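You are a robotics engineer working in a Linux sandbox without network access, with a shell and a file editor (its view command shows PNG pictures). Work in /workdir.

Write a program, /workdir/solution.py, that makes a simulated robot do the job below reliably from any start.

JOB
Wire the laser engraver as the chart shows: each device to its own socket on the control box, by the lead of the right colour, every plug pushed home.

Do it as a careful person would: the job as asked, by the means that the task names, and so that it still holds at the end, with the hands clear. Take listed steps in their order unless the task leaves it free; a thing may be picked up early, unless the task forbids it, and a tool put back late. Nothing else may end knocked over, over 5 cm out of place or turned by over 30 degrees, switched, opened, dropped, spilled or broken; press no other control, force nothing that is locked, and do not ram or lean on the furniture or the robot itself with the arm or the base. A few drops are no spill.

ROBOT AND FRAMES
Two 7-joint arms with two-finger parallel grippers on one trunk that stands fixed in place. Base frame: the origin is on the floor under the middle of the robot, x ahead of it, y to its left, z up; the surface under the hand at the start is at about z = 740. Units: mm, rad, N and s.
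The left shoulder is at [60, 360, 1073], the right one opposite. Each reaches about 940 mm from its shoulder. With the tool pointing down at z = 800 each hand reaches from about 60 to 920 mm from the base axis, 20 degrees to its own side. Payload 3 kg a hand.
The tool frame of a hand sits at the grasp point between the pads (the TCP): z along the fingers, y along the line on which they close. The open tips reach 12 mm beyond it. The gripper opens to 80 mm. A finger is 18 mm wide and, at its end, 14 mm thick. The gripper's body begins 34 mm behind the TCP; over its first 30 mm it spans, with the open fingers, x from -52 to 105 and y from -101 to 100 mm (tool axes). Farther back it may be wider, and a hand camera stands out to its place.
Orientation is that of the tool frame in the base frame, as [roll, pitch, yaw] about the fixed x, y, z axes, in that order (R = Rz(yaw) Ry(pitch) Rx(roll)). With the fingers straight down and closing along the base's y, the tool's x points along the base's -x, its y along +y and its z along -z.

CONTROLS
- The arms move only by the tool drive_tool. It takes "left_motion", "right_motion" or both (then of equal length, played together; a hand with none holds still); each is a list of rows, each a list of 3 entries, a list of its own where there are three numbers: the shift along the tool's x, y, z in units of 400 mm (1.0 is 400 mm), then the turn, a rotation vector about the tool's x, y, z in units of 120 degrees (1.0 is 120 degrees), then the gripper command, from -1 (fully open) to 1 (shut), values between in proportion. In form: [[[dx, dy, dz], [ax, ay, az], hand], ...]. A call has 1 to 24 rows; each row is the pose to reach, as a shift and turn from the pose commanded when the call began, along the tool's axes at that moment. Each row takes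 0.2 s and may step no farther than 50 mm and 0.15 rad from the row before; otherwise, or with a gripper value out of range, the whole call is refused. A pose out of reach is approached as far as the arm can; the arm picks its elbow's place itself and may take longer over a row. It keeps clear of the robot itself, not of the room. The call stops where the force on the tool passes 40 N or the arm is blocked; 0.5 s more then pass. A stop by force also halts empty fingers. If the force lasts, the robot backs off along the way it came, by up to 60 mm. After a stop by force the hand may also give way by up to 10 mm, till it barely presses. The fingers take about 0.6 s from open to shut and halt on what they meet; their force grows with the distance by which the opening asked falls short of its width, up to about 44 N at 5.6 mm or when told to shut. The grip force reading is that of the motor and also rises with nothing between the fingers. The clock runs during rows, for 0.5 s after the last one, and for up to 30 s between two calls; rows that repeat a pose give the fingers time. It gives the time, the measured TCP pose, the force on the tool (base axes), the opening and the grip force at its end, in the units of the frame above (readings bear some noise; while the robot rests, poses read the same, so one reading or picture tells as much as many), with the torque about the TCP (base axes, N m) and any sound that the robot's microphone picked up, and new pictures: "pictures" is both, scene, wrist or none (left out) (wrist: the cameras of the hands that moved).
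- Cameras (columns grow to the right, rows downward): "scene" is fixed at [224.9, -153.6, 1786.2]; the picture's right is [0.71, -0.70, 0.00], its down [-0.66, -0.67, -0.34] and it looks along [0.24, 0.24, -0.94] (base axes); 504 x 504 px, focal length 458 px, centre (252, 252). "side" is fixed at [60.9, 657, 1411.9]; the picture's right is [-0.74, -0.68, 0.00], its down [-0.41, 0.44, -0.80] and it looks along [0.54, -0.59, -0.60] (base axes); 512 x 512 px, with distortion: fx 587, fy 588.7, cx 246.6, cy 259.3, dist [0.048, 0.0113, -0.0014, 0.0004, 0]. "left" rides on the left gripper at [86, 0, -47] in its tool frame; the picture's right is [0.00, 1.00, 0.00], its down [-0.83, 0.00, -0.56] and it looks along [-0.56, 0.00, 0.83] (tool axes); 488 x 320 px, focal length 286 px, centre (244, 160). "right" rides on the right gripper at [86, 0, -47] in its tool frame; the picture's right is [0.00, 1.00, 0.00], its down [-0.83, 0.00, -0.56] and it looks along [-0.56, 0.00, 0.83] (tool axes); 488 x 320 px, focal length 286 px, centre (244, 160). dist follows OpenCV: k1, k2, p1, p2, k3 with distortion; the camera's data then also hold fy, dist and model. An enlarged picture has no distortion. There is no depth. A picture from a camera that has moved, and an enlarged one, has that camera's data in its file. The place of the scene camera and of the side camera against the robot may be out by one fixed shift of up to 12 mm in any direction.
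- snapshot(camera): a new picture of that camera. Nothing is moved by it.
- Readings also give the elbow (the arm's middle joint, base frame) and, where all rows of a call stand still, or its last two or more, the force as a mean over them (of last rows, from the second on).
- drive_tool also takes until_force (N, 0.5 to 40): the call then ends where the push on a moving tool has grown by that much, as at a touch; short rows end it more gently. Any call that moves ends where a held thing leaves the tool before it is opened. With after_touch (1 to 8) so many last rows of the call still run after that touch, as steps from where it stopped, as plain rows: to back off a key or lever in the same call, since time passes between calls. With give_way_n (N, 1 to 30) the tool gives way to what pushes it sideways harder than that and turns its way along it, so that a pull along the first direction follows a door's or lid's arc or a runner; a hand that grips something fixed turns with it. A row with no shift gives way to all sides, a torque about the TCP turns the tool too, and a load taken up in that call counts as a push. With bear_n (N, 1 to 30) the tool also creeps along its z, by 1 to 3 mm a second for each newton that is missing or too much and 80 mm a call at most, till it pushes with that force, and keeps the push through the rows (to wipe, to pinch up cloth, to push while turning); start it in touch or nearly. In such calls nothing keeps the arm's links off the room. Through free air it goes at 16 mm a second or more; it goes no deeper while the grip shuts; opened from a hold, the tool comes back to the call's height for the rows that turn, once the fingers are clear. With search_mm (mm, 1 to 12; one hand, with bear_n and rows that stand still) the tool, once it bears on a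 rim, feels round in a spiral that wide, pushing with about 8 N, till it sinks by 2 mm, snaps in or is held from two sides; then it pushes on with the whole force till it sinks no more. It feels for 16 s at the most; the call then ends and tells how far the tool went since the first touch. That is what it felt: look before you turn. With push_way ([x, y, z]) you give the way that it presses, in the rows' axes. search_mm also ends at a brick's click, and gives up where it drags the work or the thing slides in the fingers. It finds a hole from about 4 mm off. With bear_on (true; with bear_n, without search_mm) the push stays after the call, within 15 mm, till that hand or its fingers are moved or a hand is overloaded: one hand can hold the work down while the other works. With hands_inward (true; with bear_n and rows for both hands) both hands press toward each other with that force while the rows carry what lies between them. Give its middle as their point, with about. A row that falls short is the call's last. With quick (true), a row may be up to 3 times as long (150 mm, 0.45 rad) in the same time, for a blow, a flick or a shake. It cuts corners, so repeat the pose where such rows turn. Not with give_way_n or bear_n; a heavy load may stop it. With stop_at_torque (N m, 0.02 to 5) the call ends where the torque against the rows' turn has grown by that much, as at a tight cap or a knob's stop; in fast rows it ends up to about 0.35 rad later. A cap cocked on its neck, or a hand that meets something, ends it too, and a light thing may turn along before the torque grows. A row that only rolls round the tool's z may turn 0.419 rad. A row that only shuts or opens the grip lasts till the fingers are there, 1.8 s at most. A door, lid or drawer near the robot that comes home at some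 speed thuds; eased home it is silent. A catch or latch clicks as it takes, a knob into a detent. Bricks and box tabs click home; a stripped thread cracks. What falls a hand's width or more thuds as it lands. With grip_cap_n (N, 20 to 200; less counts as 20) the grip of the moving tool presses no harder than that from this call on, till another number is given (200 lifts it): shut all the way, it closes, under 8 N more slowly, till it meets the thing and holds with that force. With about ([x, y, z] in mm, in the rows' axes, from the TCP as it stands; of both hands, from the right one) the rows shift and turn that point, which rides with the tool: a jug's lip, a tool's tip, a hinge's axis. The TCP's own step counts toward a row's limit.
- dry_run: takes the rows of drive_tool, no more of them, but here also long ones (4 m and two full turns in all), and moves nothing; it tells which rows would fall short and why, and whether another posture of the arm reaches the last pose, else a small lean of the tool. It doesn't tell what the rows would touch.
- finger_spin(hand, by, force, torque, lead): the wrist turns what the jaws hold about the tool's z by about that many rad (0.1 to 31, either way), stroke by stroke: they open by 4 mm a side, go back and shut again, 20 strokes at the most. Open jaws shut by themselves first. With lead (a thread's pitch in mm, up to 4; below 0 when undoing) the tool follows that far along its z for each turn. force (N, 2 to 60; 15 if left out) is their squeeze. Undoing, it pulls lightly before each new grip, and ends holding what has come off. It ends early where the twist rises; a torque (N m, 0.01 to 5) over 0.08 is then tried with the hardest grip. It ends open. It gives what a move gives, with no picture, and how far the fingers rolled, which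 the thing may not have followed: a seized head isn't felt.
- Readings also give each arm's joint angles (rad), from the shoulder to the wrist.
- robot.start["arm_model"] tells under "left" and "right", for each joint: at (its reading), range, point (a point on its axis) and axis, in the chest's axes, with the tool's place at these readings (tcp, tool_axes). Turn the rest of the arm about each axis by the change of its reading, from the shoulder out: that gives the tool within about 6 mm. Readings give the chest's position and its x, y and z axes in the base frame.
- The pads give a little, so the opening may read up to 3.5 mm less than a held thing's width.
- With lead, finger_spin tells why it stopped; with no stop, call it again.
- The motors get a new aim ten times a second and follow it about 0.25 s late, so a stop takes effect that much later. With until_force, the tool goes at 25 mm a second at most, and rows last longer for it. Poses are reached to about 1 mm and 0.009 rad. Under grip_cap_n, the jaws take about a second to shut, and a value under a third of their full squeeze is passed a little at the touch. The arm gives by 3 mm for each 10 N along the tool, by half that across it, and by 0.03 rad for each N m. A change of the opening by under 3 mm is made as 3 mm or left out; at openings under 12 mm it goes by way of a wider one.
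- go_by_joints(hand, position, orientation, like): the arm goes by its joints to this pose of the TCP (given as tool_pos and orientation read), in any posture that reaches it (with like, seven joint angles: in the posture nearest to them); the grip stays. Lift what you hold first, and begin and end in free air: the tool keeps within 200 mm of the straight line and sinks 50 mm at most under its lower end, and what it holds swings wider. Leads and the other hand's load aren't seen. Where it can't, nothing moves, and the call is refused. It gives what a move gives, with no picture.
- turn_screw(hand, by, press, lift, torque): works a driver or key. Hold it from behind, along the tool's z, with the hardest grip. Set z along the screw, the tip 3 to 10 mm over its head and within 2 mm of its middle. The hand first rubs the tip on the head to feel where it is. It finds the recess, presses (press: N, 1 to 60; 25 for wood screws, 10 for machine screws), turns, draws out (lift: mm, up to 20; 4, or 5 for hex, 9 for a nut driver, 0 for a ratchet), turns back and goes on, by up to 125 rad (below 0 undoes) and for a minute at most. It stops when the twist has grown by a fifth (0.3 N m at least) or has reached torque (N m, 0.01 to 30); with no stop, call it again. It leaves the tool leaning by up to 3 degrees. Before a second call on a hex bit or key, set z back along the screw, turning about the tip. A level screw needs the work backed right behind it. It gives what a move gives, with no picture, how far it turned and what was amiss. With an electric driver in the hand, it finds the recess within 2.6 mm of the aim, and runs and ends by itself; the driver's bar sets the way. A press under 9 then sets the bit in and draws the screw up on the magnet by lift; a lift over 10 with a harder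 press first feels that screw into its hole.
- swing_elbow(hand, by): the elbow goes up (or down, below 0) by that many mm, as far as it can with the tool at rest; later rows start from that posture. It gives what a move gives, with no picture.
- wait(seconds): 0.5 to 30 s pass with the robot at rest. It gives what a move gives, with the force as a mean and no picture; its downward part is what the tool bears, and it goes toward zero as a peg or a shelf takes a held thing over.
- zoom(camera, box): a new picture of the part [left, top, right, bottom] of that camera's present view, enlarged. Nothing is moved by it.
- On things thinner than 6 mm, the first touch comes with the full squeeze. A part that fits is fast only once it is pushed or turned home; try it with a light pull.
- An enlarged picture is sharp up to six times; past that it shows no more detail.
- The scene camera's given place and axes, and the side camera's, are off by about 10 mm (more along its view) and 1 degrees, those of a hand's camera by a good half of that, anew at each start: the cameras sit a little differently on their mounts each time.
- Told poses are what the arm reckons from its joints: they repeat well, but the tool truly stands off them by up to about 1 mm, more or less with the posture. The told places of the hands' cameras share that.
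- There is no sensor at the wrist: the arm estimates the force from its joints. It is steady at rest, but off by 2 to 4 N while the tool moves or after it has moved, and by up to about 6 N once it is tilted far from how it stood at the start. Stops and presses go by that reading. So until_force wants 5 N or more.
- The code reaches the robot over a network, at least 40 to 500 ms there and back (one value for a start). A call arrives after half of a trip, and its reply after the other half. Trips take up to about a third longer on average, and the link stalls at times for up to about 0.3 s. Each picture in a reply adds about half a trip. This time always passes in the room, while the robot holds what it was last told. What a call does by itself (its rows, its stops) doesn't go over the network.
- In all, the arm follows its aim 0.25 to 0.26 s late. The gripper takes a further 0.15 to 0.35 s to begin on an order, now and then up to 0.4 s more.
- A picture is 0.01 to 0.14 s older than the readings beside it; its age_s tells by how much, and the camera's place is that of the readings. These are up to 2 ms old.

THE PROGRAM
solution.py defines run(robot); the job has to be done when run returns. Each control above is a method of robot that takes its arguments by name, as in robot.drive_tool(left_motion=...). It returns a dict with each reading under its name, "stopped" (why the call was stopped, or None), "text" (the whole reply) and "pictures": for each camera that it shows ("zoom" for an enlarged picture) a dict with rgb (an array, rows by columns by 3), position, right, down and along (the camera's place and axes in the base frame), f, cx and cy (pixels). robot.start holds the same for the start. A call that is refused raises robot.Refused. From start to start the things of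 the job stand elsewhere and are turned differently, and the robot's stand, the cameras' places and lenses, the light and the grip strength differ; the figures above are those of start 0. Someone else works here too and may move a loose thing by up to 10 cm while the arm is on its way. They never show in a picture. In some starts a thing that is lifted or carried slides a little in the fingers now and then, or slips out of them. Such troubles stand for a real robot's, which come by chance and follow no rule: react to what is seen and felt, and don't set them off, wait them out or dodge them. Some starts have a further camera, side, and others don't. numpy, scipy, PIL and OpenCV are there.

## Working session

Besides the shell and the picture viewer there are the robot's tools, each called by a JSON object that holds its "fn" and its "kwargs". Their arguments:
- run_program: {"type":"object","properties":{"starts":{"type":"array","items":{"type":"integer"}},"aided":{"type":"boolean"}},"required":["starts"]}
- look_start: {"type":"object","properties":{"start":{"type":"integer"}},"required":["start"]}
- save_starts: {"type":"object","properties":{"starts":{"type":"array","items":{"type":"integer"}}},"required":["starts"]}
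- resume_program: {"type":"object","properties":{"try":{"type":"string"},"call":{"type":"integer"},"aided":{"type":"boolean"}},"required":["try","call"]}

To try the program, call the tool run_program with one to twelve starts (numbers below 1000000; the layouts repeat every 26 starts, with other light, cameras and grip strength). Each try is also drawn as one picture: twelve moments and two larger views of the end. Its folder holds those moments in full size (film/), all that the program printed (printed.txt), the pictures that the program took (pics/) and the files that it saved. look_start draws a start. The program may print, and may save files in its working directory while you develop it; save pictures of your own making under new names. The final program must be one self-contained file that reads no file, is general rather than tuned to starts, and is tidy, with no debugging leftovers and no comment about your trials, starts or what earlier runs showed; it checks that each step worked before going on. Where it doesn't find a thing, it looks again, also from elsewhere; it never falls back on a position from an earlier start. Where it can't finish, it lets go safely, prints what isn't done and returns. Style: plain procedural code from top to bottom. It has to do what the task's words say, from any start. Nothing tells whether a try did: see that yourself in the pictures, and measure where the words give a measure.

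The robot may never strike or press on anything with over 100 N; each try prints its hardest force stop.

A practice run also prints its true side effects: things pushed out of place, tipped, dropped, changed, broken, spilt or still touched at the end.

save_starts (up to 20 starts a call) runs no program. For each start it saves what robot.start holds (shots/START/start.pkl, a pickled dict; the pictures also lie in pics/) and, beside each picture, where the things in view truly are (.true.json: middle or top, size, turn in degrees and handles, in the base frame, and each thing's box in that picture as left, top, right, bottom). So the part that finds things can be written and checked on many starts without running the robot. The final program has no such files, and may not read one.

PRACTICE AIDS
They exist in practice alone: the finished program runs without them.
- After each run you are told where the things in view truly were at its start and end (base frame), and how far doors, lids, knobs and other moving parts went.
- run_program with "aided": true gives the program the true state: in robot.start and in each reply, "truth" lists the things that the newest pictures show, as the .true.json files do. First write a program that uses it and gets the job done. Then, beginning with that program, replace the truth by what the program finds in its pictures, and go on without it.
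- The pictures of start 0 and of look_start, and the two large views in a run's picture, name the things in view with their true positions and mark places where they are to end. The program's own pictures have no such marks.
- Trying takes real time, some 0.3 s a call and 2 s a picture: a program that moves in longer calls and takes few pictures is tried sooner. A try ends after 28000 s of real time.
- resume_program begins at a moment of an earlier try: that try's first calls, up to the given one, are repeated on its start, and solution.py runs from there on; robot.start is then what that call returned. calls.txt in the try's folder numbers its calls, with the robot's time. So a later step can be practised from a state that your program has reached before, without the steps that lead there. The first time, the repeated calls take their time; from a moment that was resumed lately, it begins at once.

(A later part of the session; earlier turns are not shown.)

```bash
cd /workdir && cat src/d_sockets.py src/e_plugs.py
```

```text
# ---------------------------------------------------------------- sockets

def find_pump(picture):
    """The middle of the foot of the blue pump's front, or None."""
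    image = cv2.GaussianBlur(balanced(picture), (0, 0), 1)
    blue = (image[..., 2] > 1.45 * image[..., 0]).astype(np.uint8)
    for operation, size in ((cv2.MORPH_OPEN, 3), (cv2.MORPH_CLOSE, 7), (cv2.MORPH_OPEN, 21)):
        blue = cv2.morphologyEx(blue, operation, np.ones((size, size)))
    count, labels, stats, _ = cv2.connectedComponentsWithStats(blue)
    if count < 2:
        return None
    pixels = np.argwhere(labels == 1 + stats[1:, cv2.CC_STAT_AREA].argmax())[:, ::-1] + 0.5
    points = on_level(picture, pixels, TABLE_Z)
    front = points[:, 0].min()
    across = points[points[:, 0] < front + 15, 1]
    return np.array([front, (across.min() + across.max()) / 2, TABLE_Z])


def find_rings(view, front, least):
    """The centres of the sockets' rims, taken to lie in the upright plane x = front."""
    per_mm = 3
    middle = view["position"][1] + (front - view["position"][0]) * view["along"][1] / view["along"][0]
    y, z = np.meshgrid(middle + np.arange(-220, 220, 1 / per_mm),
                       TABLE_Z + np.arange(10, 125, 1 / per_mm))
    points = np.stack([np.full_like(y, front), y, z], -1)
    colours = view["rgb"].astype(np.float32)
    flat = sample(view, (colours.min(-1) + colours.mean(-1)) / 2, points, outside=-1)
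    radius = np.hypot(*np.mgrid[-20:21, -20:21]) / per_mm
    rim = np.exp(-2 * (radius - RING_RADIUS) ** 2)
    hole = 1 / (1 + np.exp(4 * (radius - RING_RADIUS + 0.2)))
    score = np.maximum(*[cv2.matchTemplate(flat, (rim - dark * hole).astype(np.float32),
                                           cv2.TM_CCOEFF_NORMED) for dark in (0, 0.6)])
    score[ndimage.minimum_filter(flat, 31)[20:-20, 20:-20] < 0] = 0
    peaks = (score == ndimage.maximum_filter(score, 21)) & (score > least)
    rings = []
    for i, j in np.argwhere(peaks[1:-1, 1:-1]) + 1:
        shift = [(a - c) / (2 * (a - 2 * b + c) - 1e-9)
                 for a, b, c in (score[i, j - 1:j + 2], score[i - 1:i + 2, j])]
        rings.append(points[i + 20, j + 20] + np.array([0, *shift]) / per_mm)
    return np.array(sorted(rings, key=lambda ring: -ring[1])).reshape(-1, 3)


def find_box(view, front):
    """The control box's six evenly spaced sockets from left to right, or None."""
    for offset in (0, -15, 15, -30, 30):
        rings = find_rings(view, front + offset, 0.5)
        for first in rings:
            row = rings[(abs(rings[:, 2] - first[2]) < 8) & (rings[:, 1] <= first[1])][:6]
            steps = np.linalg.norm(np.diff(row, axis=0), axis=1)
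            if len(row) == 6 and np.ptp(steps) < 4 and abs(steps.mean() - SOCKET_PITCH) < 8:
                return view["position"] + (row - view["position"]) * SOCKET_PITCH / steps.mean()
    return None


def adjust(pictures, sightings, mount, sockets):
    """Fit the camera's mount and the sockets' places to all sightings of their rims."""
    def misfit(values):
        views = [corrected(picture, values[:6]) for picture in pictures]
        places = values[6:].reshape(-1, 3)
        seen = [project(views[k], places[n]) - pixel for k, n, pixel in sightings]
        steps = np.diff(places[:6], axis=0)
        return np.concatenate([*seen, np.linalg.norm(steps, axis=1) - SOCKET_PITCH, steps[:, 2] / 2,
                               values[:3] / 20, values[3:6] / 2, (places[:, 0] - places[:6, 0].mean()) / 3])

    values = least_squares(misfit, np.r_[mount, sockets.ravel()], loss="soft_l1", ftol=1e-4).x
    return values[:6], values[6:].reshape(-1, 3)


def map_sockets(s, hand, guess):
    """Calibrate this hand's camera on the control box and find the sockets on its side."""
    side = SIDE[hand]
    for shift, distance in ((0, 230), (0, 200), (60, 250), (-60, 250), (140, 250), (-140, 250)):
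        face_toward(s, hand, guess + [0, shift, 0], tilt=15, distance=distance)
        pictures = [snapshot(s, hand)]
        sockets = find_box(pictures[0], guess[0])
        if sockets is not None:
            break
    else:
        return False
    mount = np.zeros(6)
    sightings = [(0, n, project(pictures[0], place)) for n, place in enumerate(sockets)]

    def look(point, **how):
        nonlocal mount, sockets
        face_toward(s, hand, point, **how)
        pictures.append(snapshot(s, hand))
        view = corrected(pictures[-1], mount)
        for ring in find_rings(view, sockets[:6, 0].mean(), 0.61):
            apart = np.linalg.norm(sockets - ring, axis=1)
            if apart.min() > 35 and side * (ring[1] - sockets[:6, 1].mean()) > 3 * SOCKET_PITCH:
                sockets = np.vstack([sockets, ring])
                apart = np.append(apart, 0)
            if apart.min() < 12:
                sightings.append((len(pictures) - 1, apart.argmin(), project(view, ring)))
        mount, sockets = adjust(pictures, sightings, mount, sockets)

    for yaw, tilt, roll, elevation in ((0, -5, 0, 48), (20, 10, 20, 38), (40, 10, 0, 38),
                                       (-15, 22, -20, 30), (-40, 10, 0, 38)):
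        look(sockets[:6].mean(0), yaw=yaw, tilt=tilt, roll=roll, elevation=elevation)
    middle = sockets[:6].mean(0)
    for distance, elevation in ((210, 38), (190, 44), (240, 34)):
        for n, out in enumerate(range(170, 480, 60)):
            look(middle + [0, side * out, 20], yaw=12 * (-1) ** n,
                 distance=distance, elevation=elevation)
        times = np.bincount([n for _, n, _ in sightings])[6:]
        devices = [sockets[6 + n] for n in np.argsort(-times)[:3] if times[n] >= 2]
        devices.sort(key=lambda place: side * place[1])
        if len(devices) == len(DEVICE_LABELS[hand]):
            break
    else:
        return False
    s.mount[hand] = mount
    s.box = sockets[:6].mean(0)
    s.front = s.box[0]
    for label, place in zip(DEVICE_LABELS[hand], devices):
        for name, at in ((label + " on the control box", sockets[BOX_LABELS.index(label)]),
                         (label + " on the device", place)):
            far = np.linalg.norm((at - s.now["chest position"] - SHOULDER * [1, side, 1])[:2]) > 730
            tilt = 16 if far or name == "FAN on the device" else 8     # the fan stands tall
            s.sockets.append(SimpleNamespace(name=name, place=at, hand=hand, tilt=tilt,
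                                             colour=CHART[label], filled=False, misses=0))
    dbg(s, 'mount', hand, mount, times, sockets)  #DBG
    return True


def map_installation(s):
    for hand in SIDE:
        set_opening(s, hand, 0, wait=False)
        park(s, hand)
    for x, y, z in ((520, 240, 1050), (440, 340, 1080), (560, 80, 1080), (600, 420, 1080)):
        move(s, "left", [x, y, z], (0, 0))
        pump = find_pump(snapshot(s, "left"))
        if pump is not None and map_sockets(s, "left", pump + [0, -4.5 * SOCKET_PITCH, 40]):
            break
    else:
        return False
    rise(s, "left")
    park(s, "left")
    if not map_sockets(s, "right", s.box):
        return False
    rise(s, "right")
    park(s, "right")
    return True


# ---------------------------------------------------------------- finding plugs

def look_down(s, hand):
    """A calibrated picture, with its brightness and how surely each pixel has each lead's colour."""
    view = corrected(snapshot(s, hand), s.mount[hand])
    image = cv2.GaussianBlur(balanced(view), (0, 0), 0.6)
    hue, saturation, value = cv2.split(cv2.cvtColor(image, cv2.COLOR_RGB2HSV))
    for colour, (middle, tolerance, least) in HUES.items():
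        view[colour] = (np.clip(0.5 + (tolerance - abs((hue - middle + 180) % 360 - 180)) / 6, 0, 1)
                        * np.clip(0.5 + (saturation - least) / 0.2, 0, 1) * (value > 0.1))
    view["white"] = ((saturation < 0.33) & (value > 0.3)
                     & (view["green"] < 0.5) & (view["blue"] < 0.5)).astype(np.float32)
    view["brightness"] = np.log(image.mean(-1))
    return view


def level_grid(middle, reach, per_mm):
    """Points in a level square round the middle; columns go along x, rows along y."""
    x, y = np.meshgrid(*[np.arange(-reach * per_mm, reach * per_mm + 1) / per_mm] * 2)
    return middle + np.stack([x, y, 0 * x], -1)


def outlines(view, colour, grid, per_mm):
    """Maps of the lead's colour and of the edges round it, as if seen from straight above.

    A coloured plug is where its colour shows at the levels of both its top and its foot.
    A white plug stands out only by its top, which is brighter than what lies round it.
    """
    up = np.array([0, 0, PLUG_HALF[2] - 0.5])
    fill = sample(view, view[colour], grid + up)
    if colour == "white":
        relief = sample(view, view["brightness"], grid + up) / 0.12
        weight = ndimage.minimum_filter(fill, 3 * per_mm + 2)
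    else:
        fill = np.minimum(fill, sample(view, view[colour], grid - up))
        relief, weight = 3 * fill, 1.0
    edges = [ndimage.gaussian_filter(relief, 0.7 * per_mm, order) * per_mm for order in ((0, 1), (1, 0))]
    return np.dstack([fill, *(edges / (np.hypot(*edges) + 0.15) * weight)]).astype(np.float32)


def plug_score(maps, yaw, per_mm):
    """For each place on maps that were turned by yaw, how well a plug's outline fits there."""
    def mean(image, length, width, along=0.0, across=0.0):
        size = [int(side * per_mm) // 2 * 2 + 1 for side in (length, width)]
        return np.roll(cv2.blur(image, size), (-round(across * per_mm), -round(along * per_mm)), (0, 1))

    cos, sin, _ = heading(yaw).astype(np.float32)
    lengthwise = maps[..., 1] * cos + maps[..., 2] * sin
    crosswise = maps[..., 2] * cos - maps[..., 1] * sin
    sides = [-way * mean(crosswise, 24, 1, across=way * (PLUG_HALF[1] - 0.3)) for way in (1, -1)]
    ends = [-way * mean(lengthwise, 1, 12, along=way * (PLUG_HALF[0] - 0.3)) for way in (1, -1)]
    return (sum(sides) + 0.7 * sum(ends) + np.minimum(*sides) + 0.6 * np.minimum(*ends)) / 5 \
        * mean(maps[..., 0], 22, 9)


def best_fits(maps, grid, per_mm, yaws, least):
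    """The places and yaws (either way round) at which plugs fit, the best first."""
    size = maps.shape[1::-1]
    scores = []
    for yaw in yaws:
        turn = cv2.getRotationMatrix2D(((size[0] - 1) / 2, (size[1] - 1) / 2), float(yaw), 1)
        score = plug_score(cv2.warpAffine(maps, turn, size), yaw, per_mm)
        scores.append(cv2.warpAffine(score, turn, size, flags=cv2.WARP_INVERSE_MAP | cv2.INTER_LINEAR))
    best, which = np.max(scores, 0), np.argmax(scores, 0)
    peaks = np.argwhere((best > least) & (best == ndimage.maximum_filter(best, 19 * per_mm)))
    return sorted(((best[i, j], grid[i, j], yaws[which[i, j]]) for i, j in peaks), key=lambda fit: -fit[0])


def patch(view, image, centre, yaw, along, across, up=0.0):
    """An image's values on a level patch that is given in a plug's own axes."""
    x, y = np.meshgrid(along, across, indexing="ij")
    return sample(view, image, centre + np.stack([x, y, 0 * x + up], -1) @ turned(yaw).T)


def tail_strength(view, colour, centre, yaw):
    """How clearly a cord leaves the plug against this heading."""
    image = view["brightness" if colour == "white" else colour]
    behind = patch(view, image, centre, yaw, -np.arange(22, 38), np.arange(-11, 12), -1)
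    cord = np.median((behind[:, 4:-4] - np.maximum(behind[:, :-8], behind[:, 8:])).max(1))
    if colour == "white":
        return cord
    return cord + 2 * patch(view, image, centre, yaw, -np.arange(18, 24), np.arange(-1, 2)).mean()


def in_full_view(view, points):
    """Whether plugs here are clear of the picture's borders and of the fingers."""
    column, row = ((project(view, points) - [view["cx"], view["cy"]]) / view["f"]).T
    return (abs(column) < 0.76) & (-0.5 < row) & (row < np.where(abs(column) < 0.45, 0.26, 0.48))


def find_clutter(view):
    """Points of the table top at which plugs or cords lie."""
    image = cv2.GaussianBlur(view["rgb"], (0, 0), 0.8)
    odd = abs(np.log((image + 8.0) / (cv2.medianBlur(image, 21) + 8.0))).max(-1) > 0.1
    points = on_level(view, np.argwhere(odd[::2, ::2])[:, ::-1] * 2.0 + 0.5, TABLE_Z + 3)
    return points[in_full_view(view, points)]


def find_plugs(s, view, middle, reach, per_mm=1):
    """The loose plugs that the picture shows round this point of the table."""
    grid = level_grid(np.array([*middle[:2], LYING_Z]), reach, per_mm)
    seated = [socket.place - [PLUG_HALF[0], 0, 0] for socket in s.sockets if socket.filled]
    seated = on_level(view, project(view, np.reshape(seated, (-1, 3))), LYING_Z)
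    plugs = []
    for colour in dict.fromkeys(socket.colour for socket in s.sockets if not socket.filled):
        maps = outlines(view, colour, grid, per_mm)
        for score, centre, yaw in best_fits(maps, grid, per_mm, np.arange(0, 180, 10 / per_mm), 0.2):
            tail, yaw = max((tail_strength(view, colour, centre, way), way) for way in (yaw, yaw - 180))
            pin = patch(view, view["brightness"], centre, yaw, np.arange(17, 25), np.arange(-3, 4))
            top = patch(view, view[colour], centre, yaw, np.arange(-12, 13), np.arange(-4, 5), 7)
            if colour == "white" and (score < 0.42 or tail < 0.07 or np.ptp(pin) < 0.25):
                continue
            if (6 < s.front - centre[0] < 380 and abs(centre[1] - s.box[1]) < 490 and in_full_view(view, centre)
                    and all(np.linalg.norm(centre - place) > 16 for place in seated)):
                plugs.append(SimpleNamespace(colour=colour, centre=centre, yaw=yaw, score=score,
                                             covered=top.mean() < 0.88))
                plugs[-1].info = (tail, np.ptp(pin), top.mean())  #DBG
    return plugs


def find_cord(s, view, colour):
    """Points of the open table top at which this lead lies."""
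    found = view[colour] > 0.8
    if colour == "white":
        grey = cv2.cvtColor(view["rgb"], cv2.COLOR_RGB2GRAY)
        found &= (ndimage.white_tophat(view["brightness"], 9) > 0.09) & (grey > 1.05 * cv2.medianBlur(grey, 21))
        found &= ndimage.maximum_filter(sum(view[other] for other in HUES), 13) < 0.8
    pixels = np.argwhere(ndimage.binary_opening(found, np.ones((2, 2))))[:, ::-1] + 0.5
    points = on_level(view, pixels, LYING_Z)
    before, aside, _ = (s.box - points).T
    return points[in_full_view(view, points) & (80 < before) & (before < 315) & (abs(aside) < 480)]


def tries_at(s, plug):
    """The ways in which a plug at this place has been tried."""
    return [how for other, how in s.tries if other.colour == plug.colour and apart(plug, other) < 20]


def survey(s, hand, colours):
    """Look over the table till the loose plugs of these colours are found. Gives all plugs seen."""
    loose = [socket.colour for socket in s.sockets if not socket.filled]
    seen, plugs, s.views = [], [], []
    set_opening(s, hand, 24, wait=False)
    for before, aside in ((150, 60), (280, 60), (150, 250), (270, 250), (210, -90),
                          (150, 430), (270, 430), (330, 150), (110, 130)):
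        place_camera(s, hand, [s.front - before, s.box[1] + SIDE[hand] * aside, 1030], (0, -22))
        s.robot.tag = 'survey'  #DBG
        view = look_down(s, hand)
        s.views.append(view)
        for plug in find_plugs(s, view, view["position"] + [50, 0, 0], 250):
            plug.score -= 0.05 * len(tries_at(s, plug))
            seen.append(plug)
        plugs = []
        for plug in sorted(seen, key=lambda plug: -plug.score):
            if (sum(other.colour == plug.colour for other in plugs) < loose.count(plug.colour)
                    and all(apart(plug, other) > 12 for other in plugs)):
                plugs.append(plug)
        sure = [plug.colour for plug in plugs if plug.score > 0.5]
        if len(s.views) > 1 and all(sure.count(colour) == loose.count(colour) for colour in colours):
            break
    wired = [colour for colour in CHART.values() if colour not in loose]
    s.loops = np.vstack([np.empty((0, 3))] + [find_cord(s, view, colour) for view, colour in product(s.views, wired)])
    dbg(s, 'survey', hand, len(s.views), *[show(s, p) for p in plugs if p.colour in colours])  #DBG
    return plugs


def apart(plug, other):
    return np.linalg.norm(plug.centre - other.centre)
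```

```bash
cd /workdir && cat src/f_plan.py
```

```text
# ---------------------------------------------------------------- planning

def hand_points(angles, opening):
    """Points all over the gripper's lower parts, as seen from the TCP."""
    edge = opening / 2
    blocks = (((-9, 9, 5), (edge, edge + 15, 4), (-4, 12, 4)),         # a fingertip
              ((-10, 10, 3), (edge, edge + 25, 4), (-34, -16, 3)),     # a finger's root
              ((-22, 22, 3), (0, 101, 9), (-80, -35, 3)),              # the body
              ((-52, -28, 3), (0, 12, 2), (-83, -47, 2)),              # the block opposite the camera
              ((70, 104, 4), (0, 16, 3), (-85, -49, 2)))               # the camera
    half = np.vstack([np.stack(np.meshgrid(*(np.linspace(*span) for span in block)), -1).reshape(-1, 3)
                      for block in blocks])
    return np.vstack([half, half * [1, -1, 1]]) @ tool_axes(angles).T


def has_room(s, points, plugs):
    """Whether these points are clear of the devices, the seated plugs and the given loose plugs."""
    tops = TABLE_Z + np.where(abs(points[:, 1] - s.box[1]) < 235, 73, 180)
    if np.maximum(s.front - points[:, 0], points[:, 2] - tops).min() < 3:
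        return False
    blocks = []
    for socket in s.sockets:
        if socket.filled:       # the plug and its stiff boot
            blocks += [(socket.place - [PLUG_HALF[0], 0, 0], 0, PLUG_HALF + 2.5),
                       (socket.place - [42, 0, 0], 0, [14, 5.5, 5.5])]
    for plug in plugs:          # the plug, its pin and its cord
        blocks += [(plug.centre, plug.yaw, PLUG_HALF + 0.5),
                   (plug.centre - 13 * heading(plug.yaw), plug.yaw, [37, 3.4, 3.4])]
    return not any((abs((points - centre) @ turned(yaw)) < half).all(1).any() for centre, yaw, half in blocks)


def can_descend(s, position, angles, opening, plugs):
    """Whether the open hand can come straight down to this pose."""
    points = position + hand_points(angles, opening)
    return all(has_room(s, points + [0, 0, height], plugs) for height in (0, 12, 24, 36))


def empty_sockets(s, colour):
    return [socket for socket in s.sockets if socket.colour == colour and not socket.filled]


def in_loop(s, place, yaw):
    """Whether a finger that came down here would be on or inside the loop of a wired lead."""
    deep, wide, _ = abs(turned(yaw)) @ [14, 30, 0]
    before = (s.loops[:, 0] < place[0] + deep) & (abs(s.loops[:, 1] - place[1]) < wide)
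    return before.sum() > 22 + 4 * len(s.views)


def under_short_lead(s, colour, place):
    """How deep a plug of this colour would lie under either short lead, once that is wired."""
    depths = [0]
    for short in {CHART[labels[0]] for labels in DEVICE_LABELS.values()} - {colour}:
        aside = abs(place[1] - np.mean([socket.place[1] for socket in s.sockets if socket.colour == short]))
        depths.append(min(205 - (s.front - place[0]) - 1.2 * max(aside - 45, 0), 100 - aside))
    return max(depths)


def plan_grip(s, hand, plug, others, slide):
    """A way to take this plug from above by its sides, or None.

    The open fingers come down further along the plug's line, if possible outside all loops,
    and slide from there to the plug, combing crossing cords off it.
    """
    socket = empty_sockets(s, plug.colour)[-1]
    yaw = (plug.yaw + 70 * SIDE[hand] + 180) % 360 - 180 - 70 * SIDE[hand]
    position = plug.centre - GRIP_BEHIND * heading(yaw) + [0, 0, GRIP_ABOVE]
    short = [slide, slide / 2, 0]
    outside = [ahead for ahead in short if not in_loop(s, position + ahead * heading(yaw), yaw)] or [
        ahead for ahead in (45, 65, -40, 85, -65, 105, 125, -90, 145)
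        if not in_loop(s, position + ahead * heading(yaw), yaw)]
    for slides, (openings, tilt) in product((outside, short), (((28, 23), socket.tilt), ((23, 20), 16))):
        for ahead, opening in product(slides, openings):
            entry = position + ahead * heading(yaw)
            points = hand_points((yaw, tilt), opening)
            if (all(has_room(s, place + points, others) for place in np.linspace(entry, position, 7))
                    and can_descend(s, entry, (yaw, tilt), opening, [])
                    and has_room(s, position + hand_points((yaw, tilt), 13), others)):
                return SimpleNamespace(position=position, entry=entry, angles=(yaw, tilt),
                                       opening=opening, socket=socket)
    return None


def plan_pinch(s, plug, others):
    """A way to pinch the plug by its ends, only to move it, or None.

    A fingertip that slid over the pin or the cord would jam on it, so the fingers
    come down beside them and are then moved up against them.
    """
    for askew, tilt, side in product((0, -4, 4), (0, 8, 16), (1, -1)):
        angles, opening = (plug.yaw % 180 - 90 + askew, tilt), 2 * PLUG_HALF[0] + 9
        position = plug.centre - turned(*angles) @ [side * 10.5, 0, -TIP_LENGTH]
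        entry = position - side * (5.5 + abs(askew) / 3) * heading(angles[0])
        if (can_descend(s, entry, angles, opening, others)
                and has_room(s, position + hand_points(angles, 26), others)):
            return SimpleNamespace(position=position, entry=entry, angles=angles, opening=opening, socket=None)
    return None


def plan_drag(s, plug, others, nearest):
    """A way to pinch the cord behind the plug, only to move it, or None."""
    yaw = (plug.yaw + 90) % 180 - 90
    for behind, opening in product(range(nearest, 100, 15), (24, 17)):
        position = plug.centre - behind * heading(plug.yaw) + [0, 0, ON_TABLE_Z - LYING_Z]
        if can_descend(s, position, (yaw, 0), opening, others):
            return SimpleNamespace(position=position, entry=position, angles=(yaw, 0), opening=opening, socket=None)
    return None


def make_plan(s, hand, plug, others, way):
    """The plan to "grip", "pinch" or "drag" the plug. Every second try is made differently."""
    again = tries_at(s, plug).count(way) % 2
    if way == "grip":
        return plan_grip(s, hand, plug, others, -16 if again else 26)
    if way == "pinch":
        return plan_pinch(s, plug, others)
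    return plan_drag(s, plug, others, 65 if again else 35)


def free_place(s, plug, others):
    """Another place for the plug with room all round it: near by, and rather beside it than in line."""
    axes = turned(plug.yaw)
    clutter = np.vstack([find_clutter(view) for view in s.views])
    clutter = clutter[np.linalg.norm(clutter - plug.centre, axis=1) < 220] @ axes

    def cost(place):
        along, across, _ = (place - plug.centre) @ axes
        crowding = max([50 - np.linalg.norm(place - other.centre) for other in others], default=0)
        beneath = (abs(clutter - place @ axes)[:, :2] < [26, 14]).all(1).sum()
        return (abs(np.hypot(2 * along, across) - 25) + 10 * max(crowding, 0) + 8 * np.sqrt(beneath)
                + 5 * max(abs(place[1] - s.box[1]) - 350, 0) + 60 * in_loop(s, place, plug.yaw)
                + 8 * under_short_lead(s, plug.colour, place))

    return min((np.array([s.front - before, plug.centre[1] + aside, LYING_Z])
                for before in range(120, 270, 7) for aside in range(-119, 120, 7)), key=cost)


def choose(s, hand, plugs, colours, laid):
    """The next plug to deal with and how.

    One that has just been laid ready comes first, then those nearest to the devices.
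    Covered plugs, and ways that have failed, come last.
    """
    mine = sorted((plug for plug in plugs if plug.colour in colours),
                  key=lambda plug: (np.linalg.norm(plug.centre - laid) > 25, -plug.centre[0]))
    for patience, plug, way in product(range(8), mine, ("grip", "pinch", "drag")):
        if tries_at(s, plug).count(way) // 2 + plug.covered == patience:
            others = [other for other in plugs if other is not plug]
            if make_plan(s, hand, plug, others, way):
                return plug, others, way
    return None
```

```bash
cd /workdir && cat src/g_hands.py src/z_debug.py; cat brief.py
```

```text
# ---------------------------------------------------------------- handling plugs

def approach(s, hand, plug, others, way):
    """Hover over the plug, look at it anew and bring the open fingers round it. Gives the plan."""
    plan = make_plan(s, hand, plug, others, way)
    set_opening(s, hand, plan.opening, wait=False)
    for shift in ([0, 0, 140], [-60, 0, 170], [-20, 60, 180]):
        move(s, hand, plan.position + shift, (plan.angles[0], 0))
        s.robot.tag = 'hover'  #DBG
        near = find_plugs(s, look_down(s, hand), plug.centre, 45, per_mm=2)
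        dbg(s, 'hover', *[show(s, p) for p in near])  #DBG
        again = [other for other in near if other.colour == plug.colour and apart(plug, other) < 12
                 and (way == "pinch" or heading(other.yaw) @ heading(plug.yaw) > 0.5)]
        if again:
            break
    else:
        return None
    plug.centre, plug.yaw = again[0].centre, again[0].yaw
    plan = make_plan(s, hand, plug, others, way)
    if plan is None:
        return None
    dbg(s, 'entry', np.linalg.norm(plan.entry - plan.position), np.linalg.norm((plug.centre - plan.position)[:2]))  #DBG
    set_opening(s, hand, plan.opening, wait=False)
    if (move(s, hand, plan.entry + [0, 0, 60], plan.angles, step=25)
            and all(move(s, hand, point, step=10, until_force=10) for point in (plan.entry, plan.position))):
        return plan
    return None


def holding(s, hand):
    return 10 < gap(s, hand) < 15


def grip_level(s, hand, plan):
    """Grip the plug lightly, press it level on the table and grip it hard.

    Gives the TCP's height over the plug's axis, or None. A plug whose tail was raised by its
    cord sinks in the pressing and is gripped anew, that much higher up.
    """
    position = plan.position
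    force = FIRM_PRESS if plan.socket.misses % 2 else LIGHT_PRESS
    for _ in range(4):
        set_opening(s, hand, 0)
        if not 10 < gap(s, hand) < 21:
            break
        hold_still(s, hand, 7, bear_n=force, push_way=(-tool_axes(plan.angles)[2]).tolist())
        here, _ = tool_pose(s, hand)
        above = here[2] - LYING_Z
        move(s, hand, here + [0, 0, 0.4 * force], grip_cap_n=200)
        dbg(s, 'gripped', gap(s, hand), above, force)  #DBG
        if 13.85 < gap(s, hand) < 15.5 and force == LIGHT_PRESS:    # the tail sticks up past the soft pads
            force, higher = FIRM_PRESS, 8
        elif -2.8 < above - GRIP_ABOVE < 2:
            return above if holding(s, hand) else None
        else:
            higher = np.clip(1.3 * (GRIP_ABOVE - above), -3, 6)
        set_opening(s, hand, plan.opening)
        position = position + [0, 0, higher]
        move(s, hand, position, plan.angles, until_force=10)
    dbg(s, 'no grip', gap(s, hand))  #DBG
    return None


def let_go(s, hand):
    set_opening(s, hand, max(gap(s, hand) + 10, 24))


def put_down(s, hand, plug, others, plan):
    """Lay the held plug on a free place near where it came from. Gives that place."""
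    offset = plan.position - plug.centre + [0, 0, 0.5]
    taken = list(others)
    for _ in range(3):
        place = free_place(s, plug, taken)
        here, _ = tool_pose(s, hand)
        level = max(here[2], LYING_Z + offset[2] + 22)
        dbg(s, 'put down', place - plug.centre, gap(s, hand))  #DBG
        if gap(s, hand) < 2:
            break
        over = [*(place + offset)[:2], level]
        for point, angles in (([*here[:2], level], None), (over, None), (over, plan.angles)):
            if not move(s, hand, point, angles, until_force=15):
                break
        here, _ = tool_pose(s, hand)
        if move(s, hand, [*here[:2], LYING_Z + offset[2]], step=10, until_force=8):
            break
        taken.append(SimpleNamespace(centre=place))
    let_go(s, hand)
    return tool_pose(s, hand)[0] - offset


def carry(s, hand, plan, above):
    """Take the held plug to just before its socket, turning it clear of the devices."""
    here, (yaw, tilt, _) = tool_pose(s, hand)
    before = plan.socket.place + [-PLUG_HALF[0] - PIN_LENGTH - GRIP_BEHIND - 8, 0, above]
    clear = s.front - 120
    way = []
    while in_loop(s, here, yaw):    # first draw the plug out from under the loop, low down
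        here = here - [30, 0, 0]
        way = [(plan.position + [0, 0, 18], (yaw, tilt)), (here + [0, 0, 18], (yaw, tilt))]
    way += [(here + [0, 0, 30], (yaw, tilt))]
    empty = empty_sockets(s, plan.socket.colour)
    span = np.linalg.norm(empty[0].place - empty[-1].place)
    if span > 150:      # a long lead's first plug goes high, or its stiff cord would push the other about
        level = here[2] + 110 + abs(before[1] - here[1]) / 4
        way += [([clear, here[1] + 0.2 * (before[1] - here[1]), level], (0.7 * yaw, 0)),
                ([s.front - 70, before[1], level], (0, 0))]
    else:
        start, level = here[1], here[2] + 80
        if span > 0:    # a short lead's comes from the middle, which leaves the other beside the socket
            start, level = SIDE[hand] * min(SIDE[hand] * start, SIDE[hand] * before[1] - 120), level - 25
        way += [([min(here[0], clear), start, level], (yaw, 0)),
                ([clear, before[1], max(before[2] + 25, level)], (0, 0))]
    way += [(before + [0, 0, 20], (0, tilt)), (before, (0, tilt))]
    peek(s, hand, plan.socket, 'grip')  #DBG
    for place, angles in way:
        if not (move(s, hand, place, angles, until_force=15) and holding(s, hand)):
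            dbg(s, 'carry failed', s.now[hand + '_finger_gap'], s.now[hand + '_ft_force'])  #DBG
            return False
    peek(s, hand, plan.socket, 'before')  #DBG
    return True


def push_home(s, hand):
    """Push straight on against the arm's own spring, then ease off without pulling."""
    ahead = tool_axes(tool_pose(s, hand)[1])[0]
    drive(s, hand, [[(ahead * mm / 400).tolist(), [0, 0, 0], s.grip[hand]]
                    for mm in (2, 4, 6, 8, 10, 11, 11, 11, 11, 8, 4)], until_force=37)
    dbg(s, 'push on', s.now.get('heard'), s.now[hand + '_ft_force'])  #DBG


def insert(s, hand, socket):
    """Feel the pin into the socket and push. Tells whether the plug snapped home."""
    start, angles = tool_pose(s, hand)
    for search in (5, 10):
        s.heard = ""
        hold_still(s, hand, bear_n=30, search_mm=search, push_way=tool_axes(angles)[0].tolist())
        sunk = s.now.get(f"the {hand} tool went since the first touch", [0])[0]
        travel = tool_pose(s, hand)[0][0] - start[0]
        dbg(s, 'insert', socket.name, s.now.get('heard'), tool_pose(s, hand)[0] - start, sunk, gap(s, hand), (s.now['stopped'] or '')[28:50])  #DBG
        if "snap" not in s.heard and sunk > 2 and travel < 26:
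            push_home(s, hand)
        if "snap" in s.heard:
            socket.tool = tool_pose(s, hand)
            return True
        move(s, hand, start, angles, step=10)
        peek(s, hand, socket, 'back')  #DBG
        if not (6 < travel < 26 and holding(s, hand)):      # the plug has turned or slid in the fingers
            break
    return False


def plug_in(s, hand, plug, others, plan):
    """Take the plug that lies between the fingers home, or else lay it down again."""
    above = grip_level(s, hand, plan)
    if above is None:
        let_go(s, hand)
    elif carry(s, hand, plan, above) and insert(s, hand, plan.socket):
        plan.socket.filled = True
        let_go(s, hand)
    else:
        plan.socket.misses += 1
        put_down(s, hand, plug, others, plan)


def handle(s, hand, plug, others, way):
    """Plug it in, or move it to a better place. Gives that place, if any."""
    dbg(s, 'choice', show(s, plug), way, 26)  #DBG
    plan = approach(s, hand, plug, others, way)
    s.tries.append((plug, way))
    laid = np.zeros(3)
    if plan and way == "grip":
        plug_in(s, hand, plug, others, plan)
    elif plan and tool_pose(s, hand)[0][2] < plan.position[2] + 2:      # no finger rests on anything
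        set_opening(s, hand, 0)
        if way == "drag" or gap(s, hand) > 20:
            laid = put_down(s, hand, plug, others, plan)
        else:
            dbg(s, 'no pinch', gap(s, hand))  #DBG
            set_opening(s, hand, plan.opening)
    rise(s, hand)
    save(s)  #DBG
    return laid


def fetch_by_cord(s, hand, colour):
    """Bring out a plug that hangs over the edge or lies hidden: lift its cord and lay it down anew."""
    seated, empty = sorted((socket for socket in s.sockets if socket.colour == colour),
                           key=lambda socket: not socket.filled)
    points = np.vstack([find_cord(s, view, colour) for view in s.views])
    if not seated.filled or empty.filled or len(points) < 20:
        return
    place = points[np.linalg.norm(points - seated.place, axis=1).argmax()]
    set_opening(s, hand, 36, wait=False)
    for step in ("hover", "descend"):
        away = np.linalg.norm(points - place, axis=1)
        points = points[away < away.min(initial=40) + 22]
        if len(points) < 5:
            return
        place = points.mean(0)
        along = np.linalg.svd(points - place, full_matrices=False)[2][0]
        yaw = (np.degrees(np.arctan2(along[1], along[0])) + 90) % 180 - 90
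        dbg(s, 'cord', step, s.front - place[0], place[1] - s.box[1], yaw, len(points))  #DBG
        if step == "hover":
            move(s, hand, place + [0, 0, 160], (yaw, 0))
            points = find_cord(s, look_down(s, hand), colour)
    if (move(s, hand, place + [0, 0, 70], (yaw, 0), until_force=10)
            and move(s, hand, [*place[:2], ON_TABLE_Z], step=10, until_force=10)):
        set_opening(s, hand, 0)
        dbg(s, 'cord held', gap(s, hand))  #DBG
        reach = np.linalg.norm(place - seated.place) * np.array([1, np.sign(empty.place[1] - seated.place[1]), 1])
        for share in ([-0.75, 0, 0.45], [-0.4, 0, 0.83], [-0.6, 0.6, 0.35], [-0.8, 0.15, -1]):
            if 1 < gap(s, hand) < 9:
                point = np.maximum(seated.place + reach * share, [s.front - 270, -np.inf, TABLE_Z + 30])
                move(s, hand, point, until_force=8)
        let_go(s, hand)
    rise(s, hand)


def colours_left(s, hand):
    return {socket.colour for socket in s.sockets if socket.hand == hand and not socket.filled}


def make_room(s, hand):
    """Move other plugs away from where the short lead will hang, or it would hide them."""
    colours = colours_left(s, hand)
    for _ in range(4):
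        plugs = survey(s, hand, colours)
        for plug, way in product(plugs, ("pinch", "drag")):
            others = [other for other in plugs if other is not plug]
            if (plug.colour in colours and under_short_lead(s, plug.colour, plug.centre) > 20
                    and tries_at(s, plug).count(way) < 2 and make_plan(s, hand, plug, others, way)):
                handle(s, hand, plug, others, way)
                break
        else:
            return


def wire_lead(s, hand):
    """Plug in both ends of the lead of this hand that is next within reach."""
    colours, laid = colours_left(s, hand), np.zeros(3)
    for _ in range(8):
        if not colours & colours_left(s, hand):
            return
        choice = choose(s, hand, survey(s, hand, colours), colours, laid)
        if choice is None:
            break
        colours, laid = {choice[0].colour}, handle(s, hand, *choice)
    else:
        survey(s, hand, colours)
    for colour in colours:
        fetch_by_cord(s, hand, colour)


def push_again(s, hand, socket):
    """Feel for the plug in this socket and push it once more. Tells whether it is still there."""
    position, angles = socket.tool
    set_opening(s, hand, 24, wait=False)
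    move(s, hand, position + [-20, 0, 80], angles)
    there = True
    if move(s, hand, position - [4, 0, 0], step=10, until_force=12):
        set_opening(s, hand, 0)
        there = gap(s, hand) > 10
        dbg(s, 'again', socket.name, gap(s, hand))  #DBG
        if holding(s, hand):
            hold_still(s, hand, grip_cap_n=200)
            push_home(s, hand)
        let_go(s, hand)
    rise(s, hand)
    return there


def wire_all(s):
    """Each hand wires its leads and, once all are in, goes over its plugs again."""
    for turn in range(4):
        for hand in SIDE:
            if turn == 0:
                make_room(s, hand)
            for _ in DEVICE_LABELS[hand]:
                wire_lead(s, hand)
            park(s, hand)
        s.heard = ""
        if all(socket.filled for socket in s.sockets):
            for hand in SIDE:
                for socket in sorted(s.sockets, key=lambda socket: abs(socket.place[1] - s.box[1])):
                    if socket.hand == hand:
                        socket.filled = push_again(s, hand, socket)
                park(s, hand)
        if all(socket.filled for socket in s.sockets) and "pop" not in s.heard:
            return


def run(robot):
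    robot = Tap(robot)  #DBG
    s = SimpleNamespace(robot=robot, now=robot.start, heard="", mount={}, sockets=[], tries=[],
                        yaw={"left": 0.0, "right": 0.0}, grip={"left": -1.0, "right": -1.0})
    if not map_installation(s):
        print("Not done: the sockets were not found, so no lead is plugged in.")
        return
    wire_all(s)
    save(s)  #DBG
    missing = [socket.name for socket in s.sockets if not socket.filled]
    print("Not done: no plug in " + ", ".join(missing) if missing else "All twelve plugs are home.")
import pickle
def dbg(s, *a):
    with np.printoptions(precision=1, suppress=True, linewidth=250):
        line = (f"[{s.now['clock']:.0f} #{s.robot.n}] " if s else '   ') + ' '.join(f'{x:.2f}' if isinstance(x, (float, np.floating)) else str(x) for x in a)
    open('debug.txt', 'a').write(line + '\n')
class Tap:
    def __init__(self, robot):
        self.r = robot; self.start = robot.start; self.Refused = robot.Refused; self.n = 0; self.log = []; self.tag = ''
    def __getattr__(self, name):
        f = getattr(self.r, name)
        def call(**kw):
            out = f(**kw); self.n += 1
            if name in ('snapshot', 'zoom'):
                P = list(out['pictures'].values())[0]
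                self.log.append(dict(n=self.n, tag=self.tag, hand=kw['camera'], P=P, truth=out.get('truth'), state={k: v for k, v in out.items() if k not in ('pictures', 'text', 'truth')}))
            return out
        return call
def save(s):
    pickle.dump(dict(log=s.robot.log, s={k: v for k, v in vars(s).items() if k not in ('robot', 'now', 'tries', 'views', 'loops')}), open('log.pkl', 'wb'))
def show(s, p):
    return f"{p.colour}({s.front - p.centre[0]:.0f},{p.centre[1] - s.box[1]:.0f},{p.yaw:.0f}d,{p.score:.2f}{',cov' if p.covered else ''})"
def trace(s, hand):
    p, a = tool_pose(s, hand)
    open('joints.txt', 'a').write(f"{s.robot.n} {hand[0]} {np.round(p).astype(int).tolist()} {np.round(a).astype(int).tolist()} q{np.round(s.now[hand + '_joint angles'], 1).tolist()} e{np.round(s.now[hand + '_elbow']).astype(int).tolist()} F{np.round(s.now[hand + '_ft_force']).astype(int).tolist()} g{s.now[hand + '_finger_gap']} {s.now.get('heard') or ''} {(s.now['stopped'] or '')[:70]}\n")
def peek(s, hand, socket, what):
    s.robot.tag = 'held'
    r = s.robot.snapshot(camera=hand)
    here, angles = tool_pose(s, hand)
    T = [t for t in r.get('truth') or [] if t['name'] == socket.colour + ' plug' and np.linalg.norm(t['centre'] - here) < 30]
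    s.robot.log[-1]['pose'] = (here, angles, socket.colour, what)
    if T: dbg(s, '   peek', what, T[0]['centre'] - socket.place, 'in hand', (T[0]['centre'] - here) @ turned(angles[0]), 'tilt', T[0]['tilt'])
import sys,re
for run in sys.argv[1:]:
    print('==',run); line=''
    for l in open(f'/workdir/runs/{run}/debug.txt'):
        m=re.match(r'\[(\d+) #(\d+)\] +(.*)',l)
        if not m: continue
        t,n,x=m.groups()
        x=x.replace(' on the control box','-box').replace(' on the device','-dev').replace('plan_','')
        w=x.split()
        if w[0]=='choice':
            if line: print(line)
            line=f'#{n} {w[1]} {w[2]}'+('' if w[3]=='26' else w[3])
        elif w[0]=='entry':
            if float(w[1])>27: line+=f' entry{float(w[1]):.0f}'
            if 'pinch' in line[:60] and float(w[2])>3: line+=f' back{float(w[2]):.0f}'
        elif w[0]=='again':
            if line and not line.startswith('again'): print(line); line='again'
            line+=f' {w[1]}:{float(w[2]):.1f}'
        elif w[0]=='push' and line.startswith('again'):
            if w[2]!='None': line+=' '+w[2]
        elif w[0]=='gripped': line+=f' g{float(w[1]):.1f}/{float(w[2]):.1f}'+('F' if w[3:]==['22'] else '')
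        elif w[0]=='insert':
            m=re.match(r'insert (\S+) (.*?) \[(.*)\] (\S+)',x); line+=f' | {m[1]} {m[2]} d{float(m[4]):.1f}'+('' if m[2]=='snap' else ' ['+' '.join(m[3].split())+']')
        elif w[0]=='push': line+=' push:'+w[2]
        elif w[0]=='put': line+=' put['+','.join(str(int(float(v))) for v in re.search(r'\[(.*)\]',x)[1].split()[:2])+']g'+w[-1][:-1]
        elif w[0]=='MISS':
            v=re.findall(r'\[(.*?)\]',x); e=[round(float(a)) for a in v[2].split()]
            if 25<e[2]<36 and 'stopped' in x: pass
            elif 'stopped' in x or max(map(abs,e))>12: line+=f' {"STOP" if "stopped" in x else "MISS"}#{n}{e}'.replace(', ',',')
        elif w[0]=='peek':
            if w[1]=='before':
                e=[float(a) for a in re.findall(r'\[(.*?)\]',x)[0].split()]
                if abs(e[1])>1.9 or abs(e[2])>1.9 or abs(e[0]+32)>4 or int(w[-1])<86: line+=f' OFF{e}t{w[-1]}'
        elif w[0]=='seat':
            if int(w[2])<14 or int(w[3][1:-1])>35: line+=f'\n  seat#{n} {w[1]} {w[2]} {w[3]}'
        elif w[0]=='survey':
            if int(w[2])>4: line+=f'\n  survey#{n} {w[2]} '+' '.join(w[3:])
        elif w[0]=='hover':
            if len(w)==1: line+=' hover:none'
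        elif w[0]!='mount': line+=' '+x[:40]
    print(line)
```

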